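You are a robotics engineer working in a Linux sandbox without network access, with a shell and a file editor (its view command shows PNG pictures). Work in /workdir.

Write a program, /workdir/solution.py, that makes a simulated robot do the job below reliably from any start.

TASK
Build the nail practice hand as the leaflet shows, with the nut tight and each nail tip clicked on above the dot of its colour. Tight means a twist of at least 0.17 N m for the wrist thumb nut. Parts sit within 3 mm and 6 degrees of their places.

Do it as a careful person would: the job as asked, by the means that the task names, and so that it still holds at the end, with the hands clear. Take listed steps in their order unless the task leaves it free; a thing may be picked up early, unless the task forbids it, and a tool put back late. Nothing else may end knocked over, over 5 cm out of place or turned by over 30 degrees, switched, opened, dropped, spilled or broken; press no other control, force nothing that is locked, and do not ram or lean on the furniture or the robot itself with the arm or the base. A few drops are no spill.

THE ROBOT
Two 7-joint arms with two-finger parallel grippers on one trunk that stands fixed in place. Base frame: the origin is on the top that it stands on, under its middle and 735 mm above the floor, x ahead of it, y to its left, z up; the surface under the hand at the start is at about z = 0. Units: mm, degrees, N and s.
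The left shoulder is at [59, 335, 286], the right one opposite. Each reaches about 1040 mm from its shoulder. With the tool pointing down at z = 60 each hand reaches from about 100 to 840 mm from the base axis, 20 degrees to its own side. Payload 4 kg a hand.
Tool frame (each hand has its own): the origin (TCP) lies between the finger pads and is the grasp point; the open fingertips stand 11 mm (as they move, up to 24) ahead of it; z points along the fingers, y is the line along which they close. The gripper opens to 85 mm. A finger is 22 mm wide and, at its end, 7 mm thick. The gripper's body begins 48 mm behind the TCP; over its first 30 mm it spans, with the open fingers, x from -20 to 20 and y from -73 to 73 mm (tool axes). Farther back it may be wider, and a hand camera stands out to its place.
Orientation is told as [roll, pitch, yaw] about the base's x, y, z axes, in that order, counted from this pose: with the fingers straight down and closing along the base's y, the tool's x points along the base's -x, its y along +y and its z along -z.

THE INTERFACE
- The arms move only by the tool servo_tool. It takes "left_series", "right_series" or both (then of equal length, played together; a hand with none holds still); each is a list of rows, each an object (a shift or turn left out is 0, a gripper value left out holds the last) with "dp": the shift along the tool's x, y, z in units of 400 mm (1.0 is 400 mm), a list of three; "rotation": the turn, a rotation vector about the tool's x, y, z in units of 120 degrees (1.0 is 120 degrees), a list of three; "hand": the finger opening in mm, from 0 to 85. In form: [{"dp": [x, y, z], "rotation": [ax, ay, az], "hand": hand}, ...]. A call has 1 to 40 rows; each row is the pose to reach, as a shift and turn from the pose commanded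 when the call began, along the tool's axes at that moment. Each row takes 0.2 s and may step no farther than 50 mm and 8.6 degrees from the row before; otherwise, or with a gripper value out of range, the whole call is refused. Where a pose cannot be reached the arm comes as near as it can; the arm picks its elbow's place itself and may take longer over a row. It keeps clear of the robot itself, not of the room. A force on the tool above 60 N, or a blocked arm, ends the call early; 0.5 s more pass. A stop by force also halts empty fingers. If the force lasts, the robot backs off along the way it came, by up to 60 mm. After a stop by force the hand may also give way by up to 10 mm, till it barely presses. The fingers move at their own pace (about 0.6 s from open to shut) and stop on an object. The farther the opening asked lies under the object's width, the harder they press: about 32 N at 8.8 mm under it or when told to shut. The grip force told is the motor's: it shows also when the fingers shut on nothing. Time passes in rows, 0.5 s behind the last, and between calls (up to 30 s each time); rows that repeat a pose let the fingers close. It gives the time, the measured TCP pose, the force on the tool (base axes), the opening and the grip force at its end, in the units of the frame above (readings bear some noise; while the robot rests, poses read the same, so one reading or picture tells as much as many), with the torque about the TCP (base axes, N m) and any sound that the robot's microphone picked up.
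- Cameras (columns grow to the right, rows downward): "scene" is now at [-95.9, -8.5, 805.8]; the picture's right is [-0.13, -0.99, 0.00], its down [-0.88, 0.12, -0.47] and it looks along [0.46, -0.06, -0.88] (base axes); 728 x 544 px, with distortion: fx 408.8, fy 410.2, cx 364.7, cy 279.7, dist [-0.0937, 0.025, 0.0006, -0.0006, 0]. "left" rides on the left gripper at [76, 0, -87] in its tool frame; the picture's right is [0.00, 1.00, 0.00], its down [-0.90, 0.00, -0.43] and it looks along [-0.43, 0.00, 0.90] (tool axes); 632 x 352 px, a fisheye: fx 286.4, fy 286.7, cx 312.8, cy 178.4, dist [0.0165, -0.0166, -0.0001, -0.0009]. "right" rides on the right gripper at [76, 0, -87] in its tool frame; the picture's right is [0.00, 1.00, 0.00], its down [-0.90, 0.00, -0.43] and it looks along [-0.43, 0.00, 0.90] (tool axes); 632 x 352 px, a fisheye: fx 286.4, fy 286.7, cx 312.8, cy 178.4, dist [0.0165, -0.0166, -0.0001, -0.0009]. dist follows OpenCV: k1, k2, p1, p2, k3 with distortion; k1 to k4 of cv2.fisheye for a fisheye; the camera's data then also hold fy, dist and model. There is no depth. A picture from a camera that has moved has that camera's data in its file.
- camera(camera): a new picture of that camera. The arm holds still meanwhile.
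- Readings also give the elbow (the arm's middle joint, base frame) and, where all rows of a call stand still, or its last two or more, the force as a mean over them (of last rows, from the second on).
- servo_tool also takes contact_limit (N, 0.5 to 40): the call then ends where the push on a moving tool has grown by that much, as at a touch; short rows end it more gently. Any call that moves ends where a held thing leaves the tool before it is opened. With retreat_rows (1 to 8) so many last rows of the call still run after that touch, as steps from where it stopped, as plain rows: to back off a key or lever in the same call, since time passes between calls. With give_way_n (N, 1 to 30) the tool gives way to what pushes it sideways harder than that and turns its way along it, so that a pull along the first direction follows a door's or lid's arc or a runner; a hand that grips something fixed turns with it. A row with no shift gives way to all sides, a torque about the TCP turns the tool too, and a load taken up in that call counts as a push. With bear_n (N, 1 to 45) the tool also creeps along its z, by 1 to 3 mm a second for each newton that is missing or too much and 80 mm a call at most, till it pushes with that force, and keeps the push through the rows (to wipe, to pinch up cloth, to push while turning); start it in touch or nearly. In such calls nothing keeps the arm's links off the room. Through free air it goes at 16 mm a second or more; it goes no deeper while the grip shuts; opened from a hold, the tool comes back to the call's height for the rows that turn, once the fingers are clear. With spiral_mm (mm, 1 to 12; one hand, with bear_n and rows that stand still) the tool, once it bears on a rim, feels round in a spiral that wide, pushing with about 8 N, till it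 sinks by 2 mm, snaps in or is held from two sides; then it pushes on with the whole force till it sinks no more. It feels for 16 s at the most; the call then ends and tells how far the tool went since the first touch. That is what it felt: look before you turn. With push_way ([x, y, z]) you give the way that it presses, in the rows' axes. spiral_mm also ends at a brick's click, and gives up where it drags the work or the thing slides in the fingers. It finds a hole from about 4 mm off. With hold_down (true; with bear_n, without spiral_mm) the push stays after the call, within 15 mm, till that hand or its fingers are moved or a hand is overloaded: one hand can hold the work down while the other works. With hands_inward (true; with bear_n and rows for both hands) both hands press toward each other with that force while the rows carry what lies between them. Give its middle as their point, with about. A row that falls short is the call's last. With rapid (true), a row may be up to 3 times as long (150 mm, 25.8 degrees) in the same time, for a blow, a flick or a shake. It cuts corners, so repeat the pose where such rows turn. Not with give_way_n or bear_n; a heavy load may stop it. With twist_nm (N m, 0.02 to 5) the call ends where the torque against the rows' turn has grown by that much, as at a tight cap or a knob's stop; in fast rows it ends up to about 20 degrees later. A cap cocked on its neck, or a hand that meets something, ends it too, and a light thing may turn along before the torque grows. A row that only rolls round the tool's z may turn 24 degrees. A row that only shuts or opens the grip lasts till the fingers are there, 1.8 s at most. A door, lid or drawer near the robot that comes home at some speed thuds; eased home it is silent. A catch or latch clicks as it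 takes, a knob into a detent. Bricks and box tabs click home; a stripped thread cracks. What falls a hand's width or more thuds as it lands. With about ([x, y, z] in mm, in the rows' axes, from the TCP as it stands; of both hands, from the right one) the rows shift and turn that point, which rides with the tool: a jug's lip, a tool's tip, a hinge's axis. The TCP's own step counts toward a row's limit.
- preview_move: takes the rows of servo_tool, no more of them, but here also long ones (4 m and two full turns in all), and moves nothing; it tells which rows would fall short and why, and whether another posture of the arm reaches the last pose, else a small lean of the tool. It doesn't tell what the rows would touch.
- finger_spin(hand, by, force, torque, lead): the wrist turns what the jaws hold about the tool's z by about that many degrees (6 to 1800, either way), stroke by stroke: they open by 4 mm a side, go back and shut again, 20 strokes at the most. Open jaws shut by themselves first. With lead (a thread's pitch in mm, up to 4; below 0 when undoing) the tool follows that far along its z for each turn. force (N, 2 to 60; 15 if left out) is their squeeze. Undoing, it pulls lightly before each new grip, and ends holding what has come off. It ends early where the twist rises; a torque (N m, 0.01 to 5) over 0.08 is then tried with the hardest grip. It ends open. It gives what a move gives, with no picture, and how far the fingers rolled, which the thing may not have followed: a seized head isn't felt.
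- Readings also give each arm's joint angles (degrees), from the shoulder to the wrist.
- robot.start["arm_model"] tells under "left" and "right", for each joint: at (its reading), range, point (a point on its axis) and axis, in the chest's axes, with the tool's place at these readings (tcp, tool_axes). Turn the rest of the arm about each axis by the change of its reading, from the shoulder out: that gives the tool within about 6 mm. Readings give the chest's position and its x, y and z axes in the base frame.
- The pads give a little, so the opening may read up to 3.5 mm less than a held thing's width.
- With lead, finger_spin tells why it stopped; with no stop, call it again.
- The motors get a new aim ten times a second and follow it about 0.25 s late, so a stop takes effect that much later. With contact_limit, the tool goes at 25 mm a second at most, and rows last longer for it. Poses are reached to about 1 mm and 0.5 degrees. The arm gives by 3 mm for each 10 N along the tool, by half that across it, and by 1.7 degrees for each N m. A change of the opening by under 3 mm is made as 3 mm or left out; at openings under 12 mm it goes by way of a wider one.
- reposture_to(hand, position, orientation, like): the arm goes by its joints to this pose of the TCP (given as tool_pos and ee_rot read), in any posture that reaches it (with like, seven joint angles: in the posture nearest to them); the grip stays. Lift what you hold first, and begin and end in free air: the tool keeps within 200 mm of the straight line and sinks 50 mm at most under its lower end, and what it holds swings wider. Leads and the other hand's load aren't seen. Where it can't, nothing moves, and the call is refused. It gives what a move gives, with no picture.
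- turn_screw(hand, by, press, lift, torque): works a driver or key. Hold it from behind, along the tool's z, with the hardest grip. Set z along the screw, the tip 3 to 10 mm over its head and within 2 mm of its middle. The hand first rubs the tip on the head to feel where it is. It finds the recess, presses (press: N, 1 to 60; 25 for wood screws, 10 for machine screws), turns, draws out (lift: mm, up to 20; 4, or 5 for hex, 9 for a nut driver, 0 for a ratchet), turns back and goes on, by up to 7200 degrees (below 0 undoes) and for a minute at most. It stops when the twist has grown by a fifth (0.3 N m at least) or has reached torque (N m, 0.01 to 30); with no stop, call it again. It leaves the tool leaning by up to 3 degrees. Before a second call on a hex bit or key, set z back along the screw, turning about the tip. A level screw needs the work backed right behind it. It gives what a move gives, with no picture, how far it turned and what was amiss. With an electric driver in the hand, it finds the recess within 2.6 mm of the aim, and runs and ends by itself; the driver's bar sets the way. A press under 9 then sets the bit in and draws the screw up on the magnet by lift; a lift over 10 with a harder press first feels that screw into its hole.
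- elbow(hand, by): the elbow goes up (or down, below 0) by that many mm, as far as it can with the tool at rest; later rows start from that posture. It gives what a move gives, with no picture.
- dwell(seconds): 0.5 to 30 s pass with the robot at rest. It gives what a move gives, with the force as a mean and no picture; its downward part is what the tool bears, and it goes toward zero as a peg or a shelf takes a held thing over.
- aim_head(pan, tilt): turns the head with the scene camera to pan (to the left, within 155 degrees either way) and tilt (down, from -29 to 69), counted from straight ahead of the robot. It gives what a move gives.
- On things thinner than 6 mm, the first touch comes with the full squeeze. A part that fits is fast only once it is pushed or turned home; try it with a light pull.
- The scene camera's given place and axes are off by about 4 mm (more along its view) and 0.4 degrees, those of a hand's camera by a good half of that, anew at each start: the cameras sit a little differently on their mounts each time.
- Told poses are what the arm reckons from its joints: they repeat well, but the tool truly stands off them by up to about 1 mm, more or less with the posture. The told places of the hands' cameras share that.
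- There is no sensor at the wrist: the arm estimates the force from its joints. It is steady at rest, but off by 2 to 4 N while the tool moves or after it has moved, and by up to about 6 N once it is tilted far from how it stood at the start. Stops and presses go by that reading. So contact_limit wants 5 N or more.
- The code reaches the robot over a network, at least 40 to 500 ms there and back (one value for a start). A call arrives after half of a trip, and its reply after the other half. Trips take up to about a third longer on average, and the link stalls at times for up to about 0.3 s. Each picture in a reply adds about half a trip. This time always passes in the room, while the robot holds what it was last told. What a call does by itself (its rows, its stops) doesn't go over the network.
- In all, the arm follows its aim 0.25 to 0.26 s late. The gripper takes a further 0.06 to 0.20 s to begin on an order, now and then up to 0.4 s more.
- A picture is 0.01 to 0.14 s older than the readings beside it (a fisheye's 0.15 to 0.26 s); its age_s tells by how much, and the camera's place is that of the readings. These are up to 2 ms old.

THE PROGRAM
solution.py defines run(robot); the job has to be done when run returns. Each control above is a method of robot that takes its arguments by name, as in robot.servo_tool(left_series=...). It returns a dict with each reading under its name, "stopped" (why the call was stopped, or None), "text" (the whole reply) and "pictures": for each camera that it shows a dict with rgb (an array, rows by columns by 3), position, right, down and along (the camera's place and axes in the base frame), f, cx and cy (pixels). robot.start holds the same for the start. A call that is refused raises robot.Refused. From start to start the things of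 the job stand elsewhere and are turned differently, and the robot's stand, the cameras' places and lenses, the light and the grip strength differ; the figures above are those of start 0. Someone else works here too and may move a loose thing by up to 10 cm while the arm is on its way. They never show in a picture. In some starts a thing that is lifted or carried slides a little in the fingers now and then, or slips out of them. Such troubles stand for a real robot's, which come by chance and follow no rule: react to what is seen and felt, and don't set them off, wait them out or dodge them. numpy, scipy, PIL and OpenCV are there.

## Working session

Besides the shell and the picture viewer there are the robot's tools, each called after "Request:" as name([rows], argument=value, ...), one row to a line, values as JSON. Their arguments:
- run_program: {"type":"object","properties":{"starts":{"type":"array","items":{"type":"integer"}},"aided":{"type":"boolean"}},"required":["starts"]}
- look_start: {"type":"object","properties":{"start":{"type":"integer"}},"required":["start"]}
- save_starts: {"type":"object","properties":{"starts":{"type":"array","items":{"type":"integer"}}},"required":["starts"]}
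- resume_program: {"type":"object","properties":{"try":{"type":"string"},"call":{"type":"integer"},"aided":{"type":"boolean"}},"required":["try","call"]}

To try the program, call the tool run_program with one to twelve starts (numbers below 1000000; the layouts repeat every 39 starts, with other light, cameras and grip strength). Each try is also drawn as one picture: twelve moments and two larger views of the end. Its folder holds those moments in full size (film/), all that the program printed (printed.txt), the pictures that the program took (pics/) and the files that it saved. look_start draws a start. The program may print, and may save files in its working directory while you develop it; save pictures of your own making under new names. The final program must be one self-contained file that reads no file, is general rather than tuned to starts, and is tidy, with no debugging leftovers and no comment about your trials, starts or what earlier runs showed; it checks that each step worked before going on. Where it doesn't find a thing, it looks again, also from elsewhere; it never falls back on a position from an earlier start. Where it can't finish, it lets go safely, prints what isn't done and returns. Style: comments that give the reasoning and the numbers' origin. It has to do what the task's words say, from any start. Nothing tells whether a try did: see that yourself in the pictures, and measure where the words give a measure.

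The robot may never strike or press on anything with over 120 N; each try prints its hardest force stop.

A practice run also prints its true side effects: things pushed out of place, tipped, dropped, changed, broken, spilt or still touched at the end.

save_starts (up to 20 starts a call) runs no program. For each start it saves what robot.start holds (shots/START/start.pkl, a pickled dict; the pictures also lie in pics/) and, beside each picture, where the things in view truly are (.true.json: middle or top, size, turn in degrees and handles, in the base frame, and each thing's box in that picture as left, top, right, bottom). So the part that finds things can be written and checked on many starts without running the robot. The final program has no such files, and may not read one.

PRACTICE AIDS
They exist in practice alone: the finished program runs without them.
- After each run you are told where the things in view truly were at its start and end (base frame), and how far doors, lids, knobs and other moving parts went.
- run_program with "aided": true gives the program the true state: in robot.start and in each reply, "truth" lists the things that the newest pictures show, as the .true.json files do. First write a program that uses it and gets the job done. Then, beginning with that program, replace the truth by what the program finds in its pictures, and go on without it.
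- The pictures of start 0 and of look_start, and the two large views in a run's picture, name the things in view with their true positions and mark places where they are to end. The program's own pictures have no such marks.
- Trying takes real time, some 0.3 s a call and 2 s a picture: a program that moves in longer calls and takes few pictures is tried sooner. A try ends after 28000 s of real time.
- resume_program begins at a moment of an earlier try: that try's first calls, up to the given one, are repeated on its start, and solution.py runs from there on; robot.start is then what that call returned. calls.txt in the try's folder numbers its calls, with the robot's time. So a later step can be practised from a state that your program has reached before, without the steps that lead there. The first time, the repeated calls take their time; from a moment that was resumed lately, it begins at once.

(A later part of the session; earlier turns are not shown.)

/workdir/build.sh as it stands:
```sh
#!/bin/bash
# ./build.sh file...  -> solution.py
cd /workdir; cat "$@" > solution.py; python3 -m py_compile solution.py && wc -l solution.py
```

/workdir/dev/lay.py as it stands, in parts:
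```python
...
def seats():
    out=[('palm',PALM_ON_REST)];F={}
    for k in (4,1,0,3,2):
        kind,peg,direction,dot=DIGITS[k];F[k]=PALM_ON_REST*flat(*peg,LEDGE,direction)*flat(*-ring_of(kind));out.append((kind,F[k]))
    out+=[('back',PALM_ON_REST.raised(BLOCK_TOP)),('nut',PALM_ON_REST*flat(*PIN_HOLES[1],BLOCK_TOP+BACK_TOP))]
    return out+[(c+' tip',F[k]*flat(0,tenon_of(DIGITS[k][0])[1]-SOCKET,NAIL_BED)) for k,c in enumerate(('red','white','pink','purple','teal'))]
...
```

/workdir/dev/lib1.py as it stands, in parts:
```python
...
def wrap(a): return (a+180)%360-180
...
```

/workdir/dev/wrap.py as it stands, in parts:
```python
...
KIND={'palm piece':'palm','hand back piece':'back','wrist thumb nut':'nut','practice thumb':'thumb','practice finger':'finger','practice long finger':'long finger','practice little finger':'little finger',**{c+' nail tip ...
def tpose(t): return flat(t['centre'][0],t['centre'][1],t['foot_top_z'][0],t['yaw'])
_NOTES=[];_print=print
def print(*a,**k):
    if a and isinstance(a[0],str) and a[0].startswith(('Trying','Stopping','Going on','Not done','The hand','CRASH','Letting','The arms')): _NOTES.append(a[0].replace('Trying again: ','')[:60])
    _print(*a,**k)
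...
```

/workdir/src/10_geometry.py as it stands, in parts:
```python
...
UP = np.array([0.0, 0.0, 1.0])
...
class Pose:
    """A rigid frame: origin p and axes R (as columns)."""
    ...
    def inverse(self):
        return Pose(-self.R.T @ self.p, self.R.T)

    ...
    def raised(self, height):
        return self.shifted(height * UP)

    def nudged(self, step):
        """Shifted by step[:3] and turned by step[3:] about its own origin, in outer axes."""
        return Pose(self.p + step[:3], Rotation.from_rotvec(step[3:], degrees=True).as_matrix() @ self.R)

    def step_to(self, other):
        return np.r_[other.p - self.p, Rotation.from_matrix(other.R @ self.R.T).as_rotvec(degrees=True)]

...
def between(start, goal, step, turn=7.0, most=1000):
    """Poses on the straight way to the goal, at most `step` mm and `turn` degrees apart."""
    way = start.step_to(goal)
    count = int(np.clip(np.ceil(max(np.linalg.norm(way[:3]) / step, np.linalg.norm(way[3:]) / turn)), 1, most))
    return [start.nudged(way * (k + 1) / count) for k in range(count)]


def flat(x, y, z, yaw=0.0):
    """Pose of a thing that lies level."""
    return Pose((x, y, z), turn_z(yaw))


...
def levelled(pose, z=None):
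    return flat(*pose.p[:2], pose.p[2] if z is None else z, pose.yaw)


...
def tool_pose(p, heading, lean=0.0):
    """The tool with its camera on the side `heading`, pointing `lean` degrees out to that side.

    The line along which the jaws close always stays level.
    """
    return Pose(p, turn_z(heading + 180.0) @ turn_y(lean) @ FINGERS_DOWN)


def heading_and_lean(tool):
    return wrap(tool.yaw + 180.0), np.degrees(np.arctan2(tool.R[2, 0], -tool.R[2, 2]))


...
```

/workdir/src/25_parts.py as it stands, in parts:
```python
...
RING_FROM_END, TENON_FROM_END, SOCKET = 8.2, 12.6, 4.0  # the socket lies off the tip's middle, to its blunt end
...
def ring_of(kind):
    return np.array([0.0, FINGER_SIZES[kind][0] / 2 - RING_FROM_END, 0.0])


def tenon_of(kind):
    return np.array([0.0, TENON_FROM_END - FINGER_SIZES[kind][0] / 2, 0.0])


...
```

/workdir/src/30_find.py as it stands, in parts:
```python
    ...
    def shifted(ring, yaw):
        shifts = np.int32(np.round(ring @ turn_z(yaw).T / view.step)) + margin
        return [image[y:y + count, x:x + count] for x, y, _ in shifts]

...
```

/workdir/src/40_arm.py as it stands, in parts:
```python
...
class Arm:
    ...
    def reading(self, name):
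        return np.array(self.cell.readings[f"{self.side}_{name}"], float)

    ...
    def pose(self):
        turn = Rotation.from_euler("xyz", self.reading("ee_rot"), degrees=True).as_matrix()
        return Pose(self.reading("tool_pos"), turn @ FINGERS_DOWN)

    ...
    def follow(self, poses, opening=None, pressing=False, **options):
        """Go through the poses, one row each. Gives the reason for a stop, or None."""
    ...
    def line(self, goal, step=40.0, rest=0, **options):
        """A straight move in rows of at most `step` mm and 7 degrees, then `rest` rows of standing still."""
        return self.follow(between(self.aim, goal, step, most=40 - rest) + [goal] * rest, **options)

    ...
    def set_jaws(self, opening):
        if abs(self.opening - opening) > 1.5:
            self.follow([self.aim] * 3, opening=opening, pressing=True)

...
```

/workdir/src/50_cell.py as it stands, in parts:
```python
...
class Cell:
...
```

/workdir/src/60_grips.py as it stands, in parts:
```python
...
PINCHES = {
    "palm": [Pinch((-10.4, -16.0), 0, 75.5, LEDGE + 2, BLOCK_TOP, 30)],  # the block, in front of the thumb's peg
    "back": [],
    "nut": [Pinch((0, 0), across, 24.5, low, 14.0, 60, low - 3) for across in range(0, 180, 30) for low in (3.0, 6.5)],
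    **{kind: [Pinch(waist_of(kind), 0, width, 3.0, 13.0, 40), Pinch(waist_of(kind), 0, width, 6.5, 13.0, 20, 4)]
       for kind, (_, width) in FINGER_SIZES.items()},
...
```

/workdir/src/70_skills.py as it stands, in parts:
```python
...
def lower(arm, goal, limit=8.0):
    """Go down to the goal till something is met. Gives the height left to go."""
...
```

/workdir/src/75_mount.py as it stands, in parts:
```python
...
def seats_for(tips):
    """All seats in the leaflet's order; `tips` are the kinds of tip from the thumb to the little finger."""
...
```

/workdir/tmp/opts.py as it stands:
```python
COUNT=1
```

```bash
cd /workdir && cat src/10_geometry.py dev/helpers.py; cat mkr2.sh; sed -n 470,480p runs/031_start5/calls.txt | cut -c1-150
```

```text
# --------------------------------------------------------------------------
# Geometry (mm and degrees throughout)
# --------------------------------------------------------------------------
UP = np.array([0.0, 0.0, 1.0])
FINGERS_DOWN = np.diag([-1.0, 1.0, -1.0])  # tool axes at orientation [0, 0, 0]


def wrap(angle):
    return (angle + 180.0) % 360.0 - 180.0


def toward(angle):
    """Level unit vector."""
    return np.array([np.cos(np.radians(angle)), np.sin(np.radians(angle)), 0.0])


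def bearing(v):
    return np.degrees(np.arctan2(v[1], v[0]))


def turn_z(angle):
    c, s = toward(angle)[:2]
    return np.array([[c, -s, 0.0], [s, c, 0.0], [0.0, 0.0, 1.0]])


def turn_y(angle):
    c, s = toward(angle)[:2]
    return np.array([[c, 0.0, s], [0.0, 1.0, 0.0], [-s, 0.0, c]])


class Pose:
    """A rigid frame: origin p and axes R (as columns)."""

    def __init__(self, p, R):
        self.p, self.R = np.array(p, float), np.array(R, float)

    def __mul__(self, other):
        return Pose(self.p + self.R @ other.p, self.R @ other.R)

    def inverse(self):
        return Pose(-self.R.T @ self.p, self.R.T)

    def out(self, points):
        """Points of this frame, told in the outer frame."""
        return np.asarray(points, float) @ self.R.T + self.p

    def into(self, points):
        return (np.asarray(points, float) - self.p) @ self.R

    def shifted(self, shift):
        return Pose(self.p + shift, self.R)

    def raised(self, height):
        return self.shifted(height * UP)

    def nudged(self, step):
        """Shifted by step[:3] and turned by step[3:] about its own origin, in outer axes."""
        return Pose(self.p + step[:3], Rotation.from_rotvec(step[3:], degrees=True).as_matrix() @ self.R)

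    def step_to(self, other):
        return np.r_[other.p - self.p, Rotation.from_matrix(other.R @ self.R.T).as_rotvec(degrees=True)]

    @property
    def yaw(self):
        """Turn about the vertical, read off the y axis: that one stays level in a tool that leans."""
        return wrap(bearing(self.R[:, 1]) - 90.0)

    @property
    def tilt(self):
        return np.degrees(np.arccos(np.clip(self.R[2, 2], -1, 1)))


def between(start, goal, step, turn=7.0, most=1000):
    """Poses on the straight way to the goal, at most `step` mm and `turn` degrees apart."""
    way = start.step_to(goal)
    count = int(np.clip(np.ceil(max(np.linalg.norm(way[:3]) / step, np.linalg.norm(way[3:]) / turn)), 1, most))
    return [start.nudged(way * (k + 1) / count) for k in range(count)]


def flat(x, y, z, yaw=0.0):
    """Pose of a thing that lies level."""
    return Pose((x, y, z), turn_z(yaw))


HALF_TURN = flat(0, 0, 0, 180)


def levelled(pose, z=None):
    return flat(*pose.p[:2], pose.p[2] if z is None else z, pose.yaw)


def differ(first, second, shift, turn):
    """Whether two poses differ by more than so many millimetres or degrees, seen from above."""
    return np.linalg.norm((first.p - second.p)[:2]) > shift or abs(wrap(first.yaw - second.yaw)) > turn


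def tool_pose(p, heading, lean=0.0):
    """The tool with its camera on the side `heading`, pointing `lean` degrees out to that side.

    The line along which the jaws close always stays level.
    """
    return Pose(p, turn_z(heading + 180.0) @ turn_y(lean) @ FINGERS_DOWN)


def heading_and_lean(tool):
    return wrap(tool.yaw + 180.0), np.degrees(np.arctan2(tool.R[2, 0], -tool.R[2, 2]))


def box_distance(points, low, high):
    """Signed distance from an axis-parallel box, below zero inside."""
    d = np.maximum(np.asarray(low) - points, points - np.asarray(high))
    return np.linalg.norm(np.maximum(d, 0), axis=-1) + np.minimum(d.max(axis=-1), 0)


def outside(pose, size, points):
    """How far points lie outside a slab, seen from above."""
    return box_distance(pose.into(points)[..., :2], -np.array(size) / 2, np.array(size) / 2)


def post_distance(points, centre, radius, height):
    """Signed distance from an upright cylinder that stands on the table."""
    d = np.stack([np.linalg.norm(points[..., :2] - centre, axis=-1) - radius, points[..., 2] - height], -1)
    return np.linalg.norm(np.maximum(d, 0), axis=-1) + np.minimum(d.max(axis=-1), 0)
def show(p): return f'{p.p.round(1)} yaw {p.yaw:.1f} tilt {p.tilt:.1f}'
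def tru(kind,near):
    c=[t for t in REC.truth or [] if KIND.get(t['name'],t['name'])==kind]
    if not c: return ''
    t=min(c,key=lambda t:np.linalg.norm(np.array(t['centre'])-near));return f"T{[int(v) for v in t['centre'][:2]]} z{t['foot_top_z'][0]:.0f} yaw {t['yaw']:.0f} tilt {t['tilt']}"
#!/bin/bash
echo "COUNT=${1:-1}" > tmp/opts.py; ./build.sh src/[0-8]*.py dev/helpers.py dev/resume2.py tmp/opts.py dev/wrap.py
470 1107.5 s servo_tool
471 1108.7 s servo_tool
472 1108.9 s camera
473 1110.5 s servo_tool
474 1112.5 s servo_tool
475 1113.7 s servo_tool
476 1115.1 s servo_tool
477 1117.0 s servo_tool
478 1118.8 s servo_tool
479 1120.5 s servo_tool
480 1121.6 s servo_tool
```

```bash
cd /workdir && cat > dev/x4.py <<'E'

def _errs(truth,seats,rest):
    out={}
    for k,s in enumerate(seats):
        c=[t for t in truth if KIND.get(t['name'])==s.kind]
        if not c: continue
        want=rest*s.pose;t=min(c,key=lambda t:np.linalg.norm(np.array(t['centre'][:2])-want.p[:2]))
        d=want.step_to(tpose(t));out[k]=np.r_[want.R[:2,:2].T@d[:2],d[2],d[5]]
    return out
def run(robot):
    cell=Cell(robot);arm=cell.arms[SIDE=='right'];seats=seats_for(['red tip','white tip','pink tip','purple tip','teal tip'])
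    T=lambda name:[t for t in REC.truth if KIND.get(t['name'],t['name'])==name]
    rest=levelled(tpose(T('practice hand rest')[0]),0);rng=np.random.default_rng(SEED);res=[];t0=_tm.time()
    z0=arm.pose.p[2]
    for k in FINGERS:
        nail=[s for s in seats if s.base is seats[k]][0];kind=seats[k].kind
        def finger(): return tpose(min(T(kind),key=lambda t:np.linalg.norm(np.array(t['centre'][:2])-(rest*seats[k].pose).p[:2])))
        def aim(off,dyaw):
            f=finger();want=f*flat(off[0],tenon_of(kind)[1]-SOCKET+off[1],0,dyaw);tip=tpose(T(TIP)[0])
            g=levelled(want,0)*levelled(tip,0).inverse()*arm.pose
            return tool_pose((*g.p[:2],z0),heading_and_lean(g)[0],0)
        arm.line(arm.pose.raised(14));arm.line(aim((0,0),0).raised(14),rest=1)
        for trial in range(TRIALS):
            if _tm.time()-t0>LIMIT: break
            how=HOWS[len(res)%len(HOWS)];off=rng.normal((0,-.3),(.45,.7));dyaw=rng.normal(0,1.2)
            tool=aim(off,dyaw);arm.line(tool,rest=1);f0=finger();F0=arm.force;p0=arm.pose
            ENTER[how](arm,tool)
            f1=finger();F=arm.force-F0;sunk=p0.p[2]-arm.pose.p[2];tz=T(TIP)[0]['foot_top_z'][0]
            arm.line(arm.pose.raised(z0-arm.pose.p[2]),rest=1);f2=finger()
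            ring=[f0.R.T@(f.out(ring_of(kind))-f0.out(ring_of(kind))) for f in (f1,f2)]
            bad=max(np.linalg.norm(r[:2]) for r in ring)>3
            res.append((how,tz,bad))
            if bad or cell.snaps or trial<2: print(k,trial,how,off,round(dyaw,1),'F',F,'sunk',round(sunk,1),tz,'ring',*ring,'BAD'*int(bad),'SNAP'*cell.snaps)
            if bad or cell.snaps: break
        if cell.snaps or _tm.time()-t0>LIMIT: break
    _NOTES.append(str({h:(sum(r[0]==h for r in res),sum(r[0]==h and r[1]<38.5 for r in res),sum(r[0]==h and r[2] for r in res)) for h in HOWS}))
ENTER={'now':lambda arm,tool:arm.line(tool.raised(-7),step=2.0,rest=2,pressing=True),
       'fast':lambda arm,tool:arm.line(tool.raised(-7),step=7.1,rest=2,pressing=True),
       'slow':lambda arm,tool:arm.follow([tool.raised(-z) for z in (2.5,*np.arange(3,7.1,.4),7,7)],pressing=True)}
E
cat > mkx.sh <<'E'
#!/bin/bash
cd /workdir; echo "$2" > tmp/opts.py; ./build.sh src/[0-8]*.py dev/helpers.py dev/$1.py tmp/opts.py dev/wrap.py
E
chmod +x mkx.sh; ./mkx.sh x4 'SIDE="right";TIP="white tip";SEED=1;FINGERS=(2,5,4,1);TRIALS=40;LIMIT=600;HOWS=["now"];CAP=3000'
```

```text
2804 solution.py
```

Request:
resume_program(try="031_start5", call=476, aided=true)

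```text
start 5: the program ran to its end; ended at 1358 s after 173 calls; force stops 0; side effects: nh tip1 is still touched; picture: runs/038_start5/film.png
truly, at the start (base frame, mm): practice hand rest middle [292.0, 207.0, 31.0], turned -84.0 degrees; palm piece middle [422.0, 454.0, 16.0], turned -86.0 degrees; practice thumb middle [394.0, -144.0, 12.0], turned -89.0 degrees; practice finger middle [393.0, 21.0, 12.0], turned 93.0 degrees; practice long finger middle [409.0, -95.0, 12.0], turned -89.0 degrees; practice finger middle [403.0, -193.0, 12.0], turned -89.0 degrees; practice little finger middle [395.0, -46.0, 12.0], turned -89.0 degrees; hand back piece middle [367.0, 599.0, 10.0], turned 75.0 degrees; red nail tip middle [175.0, -241.0, 4.0], turned 41.0 degrees; white nail tip middle [273.0, -186.0, 8.0], turned 13.0 degrees; pink nail tip middle [312.0, -7.0, 8.0], turned -144.0 degrees; purple nail tip middle [306.0, -96.0, 8.0], turned -89.0 degrees; teal nail tip middle [315.0, -164.0, 8.0], turned 172.0 degrees; wrist thumb nut middle [247.0, 557.0, 7.0], turned 157.0 degrees; finger parts tray middle [376.0, -95.0, 5.0], turned -89.0 degrees; practice hand leaflet middle [647.0, 175.0, 133.0], turned -91.0 degrees
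truly, at the end (base frame, mm): practice hand rest middle [292.0, 208.0, 31.0], turned -85.0 degrees; palm piece middle [338.0, 224.0, 26.0], turned -85.0 degrees; practice thumb middle [328.0, 162.0, 34.0], turned -28.0 degrees; practice finger middle [255.0, 238.0, 34.0], turned -92.0 degrees; practice long finger middle [249.0, 209.0, 35.0], turned -76.0 degrees; practice finger middle [265.0, 172.0, 34.0], turned -74.0 degrees; practice little finger middle [269.0, 268.0, 34.0], turned -109.0 degrees; hand back piece middle [337.0, 223.0, 44.0], turned -84.0 degrees; red nail tip middle [316.0, 138.0, 41.0], turned -29.0 degrees; white nail tip middle [241.0, 278.0, 47.0], turned -108.0 degrees; pink nail tip middle [312.0, -7.0, 8.0], turned -144.0 degrees; purple nail tip middle [306.0, -96.0, 8.0], turned -89.0 degrees; teal nail tip middle [315.0, -164.0, 8.0], turned 172.0 degrees; wrist thumb nut middle [370.0, 232.0, 57.0], turned 74.0 degrees; palm parts tray middle [386.0, 518.0, 5.0], turned -86.0 degrees; finger parts tray middle [376.0, -95.0, 5.0], turned -89.0 degrees
truly, parts that move: card reader enter key slides from 0 (shut) to 2 (open) mm: -0 at the start, -0 to -0 on the way, -0 at the end
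                                                                                                                                                                                                                                                                                                                                                                                                                                                                                                                                                                                                                                                                                                                                                                                                                                                                                                                                                                                                                                                                                                                                                                                                                                                                                                                                                                                                                                                                                                                                                                                                                                                                                                                                                                                                                                                                                                                                                                                                                                                                                                                                                                                                                                                                                                                                                                                                                                                                                                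                                 .
{'now': (55, 53, np.int64(2))}
calls 174 real 603 cpu 2 t 1357.6
```

```bash
cd /workdir && grep -v '^\.' runs/038_start5/printed.txt | cut -c1-200 | tail -20; ls runs | tail -3
```

```text
2 0 now [0.2 0.3] 0.4 F [-1.3  0.3  4.1] sunk 4.9 38.0 ring [-0.9  0.5  0. ] [0. 0. 0.]  
2 1 now [-0.6  0.3] 0.5 F [-1.3 -1.1  3.4] sunk 5.3 38.0 ring [0. 0. 0.] [0. 0. 0.]  
2 8 now [-1.2 -1.6] -0.2 F [-1.  -1.8  2.6] sunk 3.6 39.0 ring [ 1.5 -0.5  0. ] [12.2 -3.5  0. ] BAD 
5 0 now [-0.2 -0.2] 0.3 F [-1.1 -0.5  2.7] sunk 4.8 38.0 ring [0. 0. 0.] [ 0.2 -0.2  0. ]  
5 1 now [ 1.  -1.1] -0.5 F [1.6 1.6 0.9] sunk 5.9 37.0 ring [-5.7  1.5  0. ] [-4.7  1.3  1. ] BAD 
4 0 now [0.9 0.2] 0.8 F [-0.4  0.8  2.8] sunk 5.3 37.0 ring [-0.6 -0.   0. ] [-0.6 -0.   0. ]  
4 1 now [-0.2 -1.5] 0.2 F [0.3 0.3 2.7] sunk 5.2 37.0 ring [ 0.7 -1.   0. ] [ 0. -1.  0.]  
1 0 now [-0.4 -0.6] 2.0 F [-0.3  0.9  3.6] sunk 6.7 37.0 ring [ 0.5 -0.   0. ] [0. 0. 0.]  
1 1 now [-0.5 -0.2] -2.6 F [ 0.  -0.4  2.6] sunk 6.0 37.0 ring [0. 0. 0.] [0.4 0.3 0. ]  
{'now': (55, 53, np.int64(2))}
calls 174 real 603 cpu 2 t 1357.6
037_start60
037_start62
038_start5
```

```bash
cd /workdir && cat > dev/x4.py <<'E'

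def run(robot):
    cell=Cell(robot);arm=cell.arms[SIDE=='right'];seats=seats_for(['red tip','white tip','pink tip','purple tip','teal tip'])
    T=lambda name:[t for t in REC.truth if KIND.get(t['name'],t['name'])==name]
    rest=levelled(tpose(T('practice hand rest')[0]),0);rng=np.random.default_rng(SEED);res=[];t0=_tm.time()
    z0=arm.pose.p[2];broken=[]
    def finger(k): return tpose(min(T(seats[k].kind),key=lambda t:np.linalg.norm(np.array(t['centre'][:2])-(rest*seats[k].pose).p[:2])))
    for k in FINGERS:
        kind=seats[k].kind
        def aim(off,dyaw):
            f=finger(k);want=f*flat(off[0],tenon_of(kind)[1]-SOCKET+off[1],0,dyaw);tip=tpose(T(TIP)[0])
            g=levelled(want,0)*levelled(tip,0).inverse()*arm.pose
            return tool_pose((*g.p[:2],z0),heading_and_lean(g)[0],0)
        arm.line(arm.pose.raised(14));arm.line(aim((0,0),0).raised(14),rest=1)
        for trial in range(TRIALS):
            if _tm.time()-t0>LIMIT: break
            how=HOWS[len(res)%len(HOWS)];off=OFF(rng);dyaw=rng.normal(0,1.2)
            tool=aim(off,dyaw);f0=finger(k);F0=arm.force
            rows=ENTER[how](tool,f0.R,rng)
            arm.follow(between(arm.aim,rows[0],10)+rows,pressing=True)
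            f1=finger(k);F=arm.force-F0;sunk=z0-arm.pose.p[2];tz=T(TIP)[0]['foot_top_z'][0]
            arm.line(arm.pose.raised(z0-arm.pose.p[2]));f2=finger(k)
            ring=[f0.R.T@(f.out(ring_of(kind))-f0.out(ring_of(kind))) for f in (f1,f2)]
            bad=bool(max(np.linalg.norm(r[:2]) for r in ring)>3)
            res.append((how,tz,bad))
            print(k,trial,how,off,round(dyaw,1),'F',F,'sunk',round(sunk,1),tz,'ring',*ring,'BAD'*int(bad),'SNAP'*cell.snaps)
            if bad: broken.append(k)
            if bad or cell.snaps: break
        if cell.snaps or _tm.time()-t0>LIMIT: break
    _NOTES.append(str({h:(sum(r[0]==h for r in res),sum(r[0]==h and r[1]<38.5 for r in res),sum(r[0]==h and r[2] for r in res)) for h in HOWS}))
    if not REPAIR: return
    arm.line(arm.pose.raised(50));here=arm.pose;arm.line(here.shifted((0,-110,0)));arm.set_jaws(30);arm.line(here)
    for k in broken:
        kind=seats[k].kind;pinch=PINCHES[kind][0];hold=pinch.tool(90,0)
        f=finger(k);arm.set_jaws(pinch.width+6);arm.line((f*hold).raised(40),rest=1);print('down',k,lower(arm,f*hold));F0=arm.force
        arm.follow([arm.aim]*3,opening=0,pressing=True);start=arm.aim
        goal=rest*seats[k].pose*f.inverse()*start
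        way=start.step_to(goal)
        for share in (.25,.5,.75,1,1.25,1.5,1):
            arm.line(start.nudged(way*share),rest=1,pressing=True)
            r=levelled(tpose(T('practice hand rest')[0]),0)
            print('  ',share,'F',arm.force-F0,'Tz',arm.reading('ft_torque')[2],'finger',(r*seats[k].pose).step_to(finger(k))[[0,1,2,5]],'rest',rest.step_to(r)[[0,1,5]],arm.opening)
        arm.set_jaws(pinch.width+6);arm.line(arm.pose.raised(40));rest=r
        print('  end',(r*seats[k].pose).step_to(finger(k))[[0,1,2,5]])
def sweep(way):
    def rows(tool,R,rng):
        w=R@np.array(way)*(rng.choice([-1,1]) if way[0] else 1)
        return [tool.shifted(w)]+[tool.shifted(w).raised(-z) for z in (3,6,6)]+[tool.shifted(w*s).raised(-6) for s in np.linspace(1,0,10)]
    return rows
ENTER={'now':lambda tool,R,rng:[tool,tool]+[tool.raised(-z) for z in (1.75,3.5,5.25,7,7,7)],
       'xsweep':sweep((3.,0,0)),'ysweep':sweep((0,4.,0)),'-ysweep':sweep((0,-4.,0))}
E
./mkx.sh x4 'SIDE="right";TIP="white tip";SEED=2;FINGERS=(2,5,4,1);TRIALS=12;LIMIT=500;HOWS=["xsweep","ysweep","-ysweep"];CAP=3000;REPAIR=True;OFF=lambda rng:rng.normal((0,0),(.3,.3))'
```

```text
2816 solution.py
```

Request:
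resume_program(try="031_start5", call=476, aided=true)

```text
start 5: the program ran to its end; ended at 1313 s after 100 calls; force stops 0; side effects: none; picture: runs/039_start5/film.png
truly, at the start (base frame, mm): practice hand rest middle [292.0, 207.0, 31.0], turned -84.0 degrees; palm piece middle [422.0, 454.0, 16.0], turned -86.0 degrees; practice thumb middle [394.0, -144.0, 12.0], turned -89.0 degrees; practice finger middle [393.0, 21.0, 12.0], turned 93.0 degrees; practice long finger middle [409.0, -95.0, 12.0], turned -89.0 degrees; practice finger middle [403.0, -193.0, 12.0], turned -89.0 degrees; practice little finger middle [395.0, -46.0, 12.0], turned -89.0 degrees; hand back piece middle [367.0, 599.0, 10.0], turned 75.0 degrees; red nail tip middle [175.0, -241.0, 4.0], turned 41.0 degrees; white nail tip middle [273.0, -186.0, 8.0], turned 13.0 degrees; pink nail tip middle [312.0, -7.0, 8.0], turned -144.0 degrees; purple nail tip middle [306.0, -96.0, 8.0], turned -89.0 degrees; teal nail tip middle [315.0, -164.0, 8.0], turned 172.0 degrees; wrist thumb nut middle [247.0, 557.0, 7.0], turned 157.0 degrees; finger parts tray middle [376.0, -95.0, 5.0], turned -89.0 degrees; practice hand leaflet middle [647.0, 175.0, 133.0], turned -91.0 degrees
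truly, at the end (base frame, mm): practice hand rest middle [281.0, 216.0, 31.0], turned -80.0 degrees; palm piece middle [325.0, 236.0, 26.0], turned -82.0 degrees; practice thumb middle [321.0, 173.0, 34.0], turned -23.0 degrees; practice finger middle [242.0, 245.0, 34.0], turned -90.0 degrees; practice long finger middle [237.0, 211.0, 34.0], turned -73.0 degrees; practice finger middle [266.0, 174.0, 34.0], turned -83.0 degrees; practice little finger middle [255.0, 272.0, 34.0], turned -111.0 degrees; hand back piece middle [326.0, 235.0, 44.0], turned -80.0 degrees; red nail tip middle [310.0, 147.0, 41.0], turned -24.0 degrees; white nail tip middle [235.0, 191.0, 21.0], turned -177.0 degrees; pink nail tip middle [312.0, -7.0, 8.0], turned -144.0 degrees; purple nail tip middle [306.0, -96.0, 8.0], turned -89.0 degrees; teal nail tip middle [315.0, -164.0, 8.0], turned 172.0 degrees; wrist thumb nut middle [357.0, 245.0, 57.0], turned 87.0 degrees; palm parts tray middle [386.0, 518.0, 5.0], turned -86.0 degrees; practice hand leaflet middle [647.0, 175.0, 133.0], turned -91.0 degrees
                                                                                                                                                                                                                                                                                                                                                                                                                                                                                                                                                                                                                                                                                                                                                                                                                                                                                                                                                                                                                                                                                                                                                                                                                                                                                                                                       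                                                                                                                                                                                                                                                                                                                                                                                                                                                                                                                                                                                                                                                                                                                                                                                                                                                                                                                                                                                                                                                                                                                                                    .
{'xsweep': (10, 9, 1), 'ysweep': (10, 1, 0), '-ysweep': (10, 10, 1)}
calls 101 real 588 cpu 2 t 1313.2
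```

```bash
cd /workdir && grep -v '^\.' runs/$(ls runs | tail -1)/printed.txt | cut -c1-170 | tail -90
```

```text
2 0 xsweep [ 0.1 -0.2] -0.5 F [-1.7  1.7  3. ] sunk 5.1 38.0 ring [10.8 -0.7  0. ] [11.4 -0.8  0. ] BAD 
5 0 ysweep [0.5 0.3] -0.4 F [0.9 1.  6.5] sunk 3.3 39.0 ring [-0.2 -1.   0. ] [-0.2 -1.   0. ]  
5 1 -ysweep [0.2 0.1] -0.7 F [ 0.  -1.3  2.1] sunk 5.1 37.0 ring [0.2 1.  0. ] [0.2 1.  0. ]  
5 2 xsweep [ 0.3 -0.1] -0.4 F [0.  1.  5.2] sunk 3.3 39.0 ring [ 1.  -0.2  0. ] [ 0.2 -0.2  0. ]  
5 3 ysweep [-0.2  0.1] -0.1 F [1.4 1.5 5.8] sunk 3.4 39.0 ring [-0.2 -1.   0. ] [-0.2 -1.   0. ]  
5 4 -ysweep [ 0.2 -0.2] 0.2 F [ 1.4 -1.   1.8] sunk 5.1 37.0 ring [-0.5  1.   0. ] [-0.8 -0.   0. ]  
5 5 xsweep [-0.3  0.3] 0.2 F [-0.6 -2.5  3.3] sunk 3.7 38.0 ring [0.8 1.2 0. ] [0.8 1.2 0. ]  
5 6 ysweep [ 0.1 -0.3] 0.9 F [ 2.7 -0.1  6.2] sunk 3.4 39.0 ring [-0.2 -1.   0. ] [0. 0. 0.]  
5 7 -ysweep [ 0.6 -0.5] -2.1 F [-2.7 -1.3  4. ] sunk 4.2 38.0 ring [0. 0. 0.] [-0.7 -1.2  0. ]  
5 8 xsweep [-0.5  0.3] 0.2 F [ 0.8 -0.5  2.7] sunk 5.3 37.0 ring [0.2 1.  0. ] [0.2 1.  0. ]  
5 9 ysweep [0.3 0.2] 0.3 F [ 1.1 -0.1  5.4] sunk 3.6 39.0 ring [ 0.5 -1.   0. ] [ 0.5 -1.   0. ]  
5 10 -ysweep [ 0.1 -0.1] 1.0 F [ 0.3 -0.8  1.5] sunk 5.3 37.0 ring [0. 0. 0.] [-0.8 -0.   0. ]  
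5 11 xsweep [-0.3 -0.1] 0.3 F [-0.2 -0.8  1.7] sunk 5.2 37.0 ring [ 0.8 -0.   0. ] [ 0.8 -0.   0. ]  
4 0 ysweep [-0.2 -0.3] -0.7 F [1.5 2.  3.4] sunk 3.7 39.0 ring [ 0.7 -1.   0. ] [ 0.7 -1.   0. ]  
4 1 -ysweep [ 0.3 -0.1] 1.6 F [0.3 0.5 2.1] sunk 5.6 37.0 ring [0.9 1.1 0. ] [-0.6 -0.   0. ]  
4 2 xsweep [-0.6  0.3] 1.2 F [ 1.4 -1.8  0.8] sunk 5.6 37.0 ring [0.6 1.  0. ] [ 0.6 -0.   0. ]  
4 3 ysweep [-0.4  0. ] 1.5 F [ 1.7 -1.6  3.9] sunk 4.2 39.0 ring [0. 0. 0.] [0.9 1.1 0. ]  
4 4 -ysweep [0.  0.3] 2.8 F [-0.8 -0.1  2.2] sunk 5.7 37.0 ring [-1.6 -0.1  0. ] [-0.6 -0.   0. ]  
4 5 xsweep [ 0.1 -0.1] -0.9 F [-1.5  0.9  2. ] sunk 5.8 37.0 ring [0. 0. 0.] [0. 0. 0.]  
4 6 ysweep [-0.1 -0.1] -0.1 F [ 2.4 -1.1  3.5] sunk 3.9 39.0 ring [ 0. -1.  0.] [ 0. -1.  0.]  
4 7 -ysweep [ 0.2 -0.3] -1.8 F [ 1.3 -0.2  2.5] sunk 5.9 37.0 ring [-0.6 -0.   0. ] [-0.6 -0.   0. ]  
4 8 xsweep [-0.7  0.4] 0.1 F [-0.1  1.8  4.5] sunk 4.6 38.0 ring [1. 0. 0.] [0. 0. 0.]  
4 9 ysweep [ 0.5 -0. ] -0.9 F [2.8 1.  4.1] sunk 4.4 39.0 ring [ 0.6 -0.   0. ] [0. 0. 0.]  
4 10 -ysweep [ 0.1 -0. ] -1.5 F [0.5 0.6 2.5] sunk 6.0 37.0 ring [1. 1. 0.] [0. 0. 0.]  
4 11 xsweep [-0.3  0.5] 0.4 F [ 0.4 -0.2  0. ] sunk 5.9 37.0 ring [0.6 1.  0. ] [0.6 1.  0. ]  
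1 0 ysweep [-0.1 -0.2] 1.1 F [1.  1.6 1. ] sunk 6.5 37.0 ring [0. 0. 0.] [0. 0. 0.]  
1 1 -ysweep [-0.  -0.2] -0.2 F [-0.5  1.2  1.1] sunk 6.1 37.0 ring [-0.5 -0.   0. ] [-0.5 -0.   0. ]  
1 2 xsweep [-0.3  0.1] 1.4 F [-0.3  0.1  3.4] sunk 4.5 38.0 ring [0.4 0.3 0. ] [0. 0. 0.]  
1 3 ysweep [-0.3  0.4] -0.8 F [ 2.9 -1.3  4.5] sunk 4.6 39.0 ring [0. 0. 0.] [0. 0. 0.]  
1 4 -ysweep [ 0.  -0.3] -0.3 F [ 0.7 -3.2  3.9] sunk 6.0 37.0 ring [6.  2.1 1. ] [6.  2.1 0. ] BAD 
down 2 0.1039999999999992
   0.25 F [ 0.2 -2.9  2.4] Tz -0.4 finger [ 3.3 -4.8  0.  -8.9] rest [0. 0. 0.] 17.7
   0.5 F [ 1.2 -5.   3. ] Tz -0.52 finger [ 3.3 -4.8  0.  -7.9] rest [0. 0. 0.] 17.7
   0.75 F [ 2.7 -6.   2.6] Tz -0.51 finger [ 4.3 -4.8  0.  -7.9] rest [0. 0. 0.] 18.3
   1 F [ 1.5 -7.7  4.3] Tz -0.82 finger [ 4.3 -4.8  0.  -6.9] rest [0. 0. 0.] 19.2
   1.25 F [ 1.8 -9.   5.1] Tz -0.81 finger [ 4.3 -4.8  0.  -6.9] rest [0. 0. 0.] 20.1
   1.5 F [ 2.5 -9.3  5. ] Tz -0.83 finger [ 4.3 -4.8  0.  -6.9] rest [0. 0. 0.] 20.8
   1 F [ 2.4 -7.5  2.8] Tz -0.62 finger [ 4.3 -3.8  0.  -6.9] rest [0. 0. 0.] 19.2
  end [ 4.3 -2.8  0.  -8.9]
down 1 1.6159999999999997
   0.25 F [ 3.1 -8.3  6.8] Tz -0.16 finger [ 2.1 -3.2  0.  -3.9] rest [-5.  3.  1.] 15.2
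   0.5 F [ 1.4 -7.7  9.4] Tz -0.07 finger [ 2.1 -3.2  0.  -3.9] rest [-7.  5.  1.] 15.2
   0.75 F [-1.9 -8.2  7.5] Tz -0.31 finger [ 2.1 -3.2  0.  -3.9] rest [-9.  6.  1.] 15.2
   1 F [-1.7 -6.8  4.6] Tz -0.61 finger [ 3.2 -2.7  0.  -4.9] rest [-10.   7.   2.] 15.2
   1.25 F [-2.1 -5.3  3.4] Tz -0.35 finger [ 2.2 -2.7  0.  -3.9] rest [-11.   8.   2.] 15.2
   1.5 F [-2.6 -6.7  2.6] Tz -0.52 finger [ 2.2 -2.2  0.  -3.9] rest [-10.   9.   3.] 15.2
   1 F [-4.2 -4.7  8.8] Tz -0.22 finger [ 3.3 -2.7  0.  -4.9] rest [-10.  10.   4.] 15.2
  end [ 2.3 -3.7  0.  -4.9]
{'xsweep': (10, 9, 1), 'ysweep': (10, 1, 0), '-ysweep': (10, 10, 1)}
calls 101 real 588 cpu 2 t 1313.2
```

```bash
cd /workdir && cat > dev/x5.py <<'E'

def run(robot):
    cell=Cell(robot);arm=cell.arms[SIDE=='right'];seats=seats_for(['red tip','white tip','pink tip','purple tip','teal tip'])
    T=lambda name:[t for t in REC.truth if KIND.get(t['name'],t['name'])==name]
    rest=levelled(tpose(T('practice hand rest')[0]),0);rng=np.random.default_rng();res=[];t0=_tm.time()
    z0=arm.pose.p[2];hows=list(rng.permutation(HOWS))
    def finger(k): return tpose(min(T(seats[k].kind),key=lambda t:np.linalg.norm(np.array(t['centre'][:2])-(rest*seats[k].pose).p[:2])))
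    for k in FINGERS:
        kind=seats[k].kind
        def aim():
            want=finger(k)*flat(0,tenon_of(kind)[1]-SOCKET,0);tip=tpose(T(TIP)[0])
            g=levelled(want,0)*levelled(tip,0).inverse()*arm.pose
            return tool_pose((*g.p[:2],z0),heading_and_lean(g)[0],0)
        arm.line(arm.pose.raised(14));arm.line(aim().raised(14),rest=1);arm.line(aim(),rest=1)
        while _tm.time()-t0<LIMIT:
            how=hows[len(res)%len(hows)];f0=finger(k);tool=aim();rows=[];n=0
            pivot=Pose((*f0.out(tenon_of(kind))[:2],z0-30),f0.R)
            while True:
                off=rng.normal((0,-.3,0),(.55,.7,1e-9));turn,zs=ENTER[how];turn=np.array(turn,float)*(1,rng.choice([-1,1]),rng.choice([-1,1]))+(0,0,rng.normal(0,1))
                at=lambda z,s=1:pivot*flat(0,0,0).nudged(np.r_[off+z*UP,s*turn])*pivot.inverse()*tool
                new=[at(-.5,.5),at(-.5)]+[at(-z) for z in zs]+[at(-.5)]
                if len(rows)+len(new)>39: break
                rows+=new;n+=1
            arm.follow(rows+[tool],pressing=True,rapid=True);f1=finger(k)
            ring=f0.R.T@(f1.out(ring_of(kind))-f0.out(ring_of(kind)));bad=bool(np.linalg.norm(ring[:2])>3)
            res.append((how,n,bad));tip=T(TIP)[0]
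            print(k,how,n,'ring',ring,tip['foot_top_z'],tip['tilt'],arm.opening,'BAD'*int(bad),'SNAP'*cell.snaps)
            if bad or cell.snaps or arm.opening<12: break
        if cell.snaps or arm.opening<12 or _tm.time()-t0>LIMIT: break
    print(str({h:(sum(r[1] for r in res if r[0]==h),sum(r[0]==h and r[2] for r in res)) for h in HOWS}))
    _NOTES.append(str({h:(sum(r[1] for r in res if r[0]==h),sum(r[0]==h and r[2] for r in res)) for h in HOWS}))
NOW=(3.5,5.25,7,7,7)
ENTER={'now':((0,0,0),NOW),'fast':((0,0,0),(8,7)),'pitch+':((6,0,0),NOW),'pitch-':((-6,0,0),NOW),'roll':((0,5,0),NOW),'yaw':((0,0,5),NOW)}
E
./mkx.sh x5 'SIDE="right";TIP="white tip";FINGERS=(2,5,4,1);LIMIT=560;HOWS=["fast","pitch+","pitch-","roll","yaw"];CAP=3000'
```

```text
2798 solution.py
```

Request:
resume_program(try="031_start5", call=476, aided=true)

```text
start 5: the program ran to its end; ended at 1126 s after 4 calls; force stops 0; side effects: nh tip1 is still touched; picture: runs/040_start5/film.png
truly, at the start (base frame, mm): practice hand rest middle [292.0, 207.0, 31.0], turned -84.0 degrees; palm piece middle [422.0, 454.0, 16.0], turned -86.0 degrees; practice thumb middle [394.0, -144.0, 12.0], turned -89.0 degrees; practice finger middle [393.0, 21.0, 12.0], turned 93.0 degrees; practice long finger middle [409.0, -95.0, 12.0], turned -89.0 degrees; practice finger middle [403.0, -193.0, 12.0], turned -89.0 degrees; practice little finger middle [395.0, -46.0, 12.0], turned -89.0 degrees; hand back piece middle [367.0, 599.0, 10.0], turned 75.0 degrees; red nail tip middle [175.0, -241.0, 4.0], turned 41.0 degrees; white nail tip middle [273.0, -186.0, 8.0], turned 13.0 degrees; pink nail tip middle [312.0, -7.0, 8.0], turned -144.0 degrees; purple nail tip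 middle [306.0, -96.0, 8.0], turned -89.0 degrees; teal nail tip middle [315.0, -164.0, 8.0], turned 172.0 degrees; wrist thumb nut middle [247.0, 557.0, 7.0], turned 157.0 degrees; finger parts tray middle [376.0, -95.0, 5.0], turned -89.0 degrees; practice hand leaflet middle [647.0, 175.0, 133.0], turned -91.0 degrees
truly, at the end (base frame, mm): practice hand rest middle [292.0, 206.0, 31.0], turned -84.0 degrees; palm piece middle [337.0, 223.0, 26.0], turned -85.0 degrees; practice thumb middle [329.0, 161.0, 34.0], turned -27.0 degrees; practice finger middle [255.0, 237.0, 34.0], turned -92.0 degrees; practice long finger middle [248.0, 204.0, 34.0], turned -78.0 degrees; practice finger middle [264.0, 175.0, 36.0], turned -62.0 degrees; practice little finger middle [268.0, 268.0, 34.0], turned -110.0 degrees; hand back piece middle [337.0, 223.0, 44.0], turned -83.0 degrees; red nail tip middle [316.0, 137.0, 41.0], turned -28.0 degrees; white nail tip middle [232.0, 158.0, 44.0], turned -61.0 degrees; pink nail tip middle [312.0, -7.0, 8.0], turned -144.0 degrees; purple nail tip middle [306.0, -96.0, 8.0], turned -89.0 degrees; teal nail tip middle [315.0, -164.0, 8.0], turned 172.0 degrees; wrist thumb nut middle [370.0, 231.0, 57.0], turned 71.0 degrees; finger parts tray middle [376.0, -95.0, 5.0], turned -89.0 degrees; palm parts tray middle [386.0, 518.0, 5.0], turned -86.0 degrees
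                                                                                                                                                                                                                                                                                                                                                                                                                                                                                                                                                                                                                                                                                                                                                                                                                                                                                                                                                                                                                                                                                                                                                                                                                                                                                                                                                                                                                                                                                                                                                                                                                                                                                                                                                                                                                                                                                                                                                                                                                                                                                                                                                                                                                                                                                                                                                                                                                                                                               .
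{'fast': (7, 0), 'pitch+': (0, 0), 'pitch-': (0, 0), 'roll': (0, 0), 'yaw': (0, 0)}
calls 5 real 26 cpu 1 t 1126.3
```

Request:
resume_program(try="031_start5", call=476, aided=true)

```text
start 5: the program ran to its end; ended at 1156 s after 13 calls; force stops 0; side effects: nh tip1 is still touched; picture: runs/041_start5/film.png
truly, at the start (base frame, mm): practice hand rest middle [292.0, 207.0, 31.0], turned -84.0 degrees; palm piece middle [422.0, 454.0, 16.0], turned -86.0 degrees; practice thumb middle [394.0, -144.0, 12.0], turned -89.0 degrees; practice finger middle [393.0, 21.0, 12.0], turned 93.0 degrees; practice long finger middle [409.0, -95.0, 12.0], turned -89.0 degrees; practice finger middle [403.0, -193.0, 12.0], turned -89.0 degrees; practice little finger middle [395.0, -46.0, 12.0], turned -89.0 degrees; hand back piece middle [367.0, 599.0, 10.0], turned 75.0 degrees; red nail tip middle [175.0, -241.0, 4.0], turned 41.0 degrees; white nail tip middle [273.0, -186.0, 8.0], turned 13.0 degrees; pink nail tip middle [312.0, -7.0, 8.0], turned -144.0 degrees; purple nail tip middle [306.0, -96.0, 8.0], turned -89.0 degrees; teal nail tip middle [315.0, -164.0, 8.0], turned 172.0 degrees; wrist thumb nut middle [247.0, 557.0, 7.0], turned 157.0 degrees; finger parts tray middle [376.0, -95.0, 5.0], turned -89.0 degrees; practice hand leaflet middle [647.0, 175.0, 133.0], turned -91.0 degrees
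truly, at the end (base frame, mm): practice hand rest middle [291.0, 206.0, 31.0], turned -84.0 degrees; palm piece middle [336.0, 222.0, 26.0], turned -85.0 degrees; practice thumb middle [328.0, 160.0, 34.0], turned -27.0 degrees; practice finger middle [254.0, 237.0, 36.0], turned -94.0 degrees; practice long finger middle [249.0, 200.0, 35.0], turned -79.0 degrees; practice finger middle [266.0, 170.0, 35.0], turned -72.0 degrees; practice little finger middle [267.0, 267.0, 35.0], turned -109.0 degrees; hand back piece middle [336.0, 222.0, 44.0], turned -83.0 degrees; red nail tip middle [316.0, 136.0, 41.0], turned -28.0 degrees; white nail tip middle [218.0, 240.0, 45.0], turned -93.0 degrees; pink nail tip middle [312.0, -7.0, 8.0], turned -144.0 degrees; purple nail tip middle [306.0, -96.0, 8.0], turned -89.0 degrees; teal nail tip middle [315.0, -164.0, 8.0], turned 172.0 degrees; wrist thumb nut middle [369.0, 231.0, 57.0], turned 72.0 degrees; palm parts tray middle [386.0, 518.0, 5.0], turned -86.0 degrees; finger parts tray middle [376.0, -95.0, 5.0], turned -89.0 degrees
                                                                                                                                                                                                                                                                                                                                                                                                                                                                                                                                                                                                                                                                                                                                                                                                                                                                                                                                                                                                                                                                                                                                                                                                                                                                                                                                              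                                                                                                                                                                                                                                                                                                                                                                                                                                                                                                                                                                                                                                                                                                                                                                                                                                                                                                                                                                                                                                                                                                                               .
{'fast': (7, 0), 'pitch+': (4, 1), 'pitch-': (4, 0), 'roll': (4, 1), 'yaw': (0, 0)}
calls 14 real 124 cpu 1 t 1155.7
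```

```bash
cd /workdir && for r in $(ls runs | tail -2); do grep -v '^\.' runs/$r/printed.txt | cut -c1-150 | tail -30; done
```

```text
  [4] servo_tool heard: snap
2 fast 7 ring [ 0.9 -0.5  0. ] [40.0, 48.0] 2 13.9  SNAP
{'fast': (7, 0), 'pitch+': (0, 0), 'pitch-': (0, 0), 'roll': (0, 0), 'yaw': (0, 0)}
{'fast': (7, 0), 'pitch+': (0, 0), 'pitch-': (0, 0), 'roll': (0, 0), 'yaw': (0, 0)}
calls 5 real 26 cpu 1 t 1126.3
2 roll 4 ring [11.4 -0.8  0. ] [43.0, 52.0] 1 13.9 BAD 
5 pitch- 4 ring [0. 0. 0.] [42.0, 51.0] 1 13.9  
5 pitch+ 4 ring [3.9 0.3 0. ] [42.0, 51.0] 1 13.9 BAD 
  [13] servo_tool heard: snap
4 fast 7 ring [1.6 0.  0. ] [40.0, 49.0] 3 13.9  SNAP
{'fast': (7, 0), 'pitch+': (4, 1), 'pitch-': (4, 0), 'roll': (4, 1), 'yaw': (0, 0)}
{'fast': (7, 0), 'pitch+': (4, 1), 'pitch-': (4, 0), 'roll': (4, 1), 'yaw': (0, 0)}
calls 14 real 124 cpu 1 t 1155.7
```

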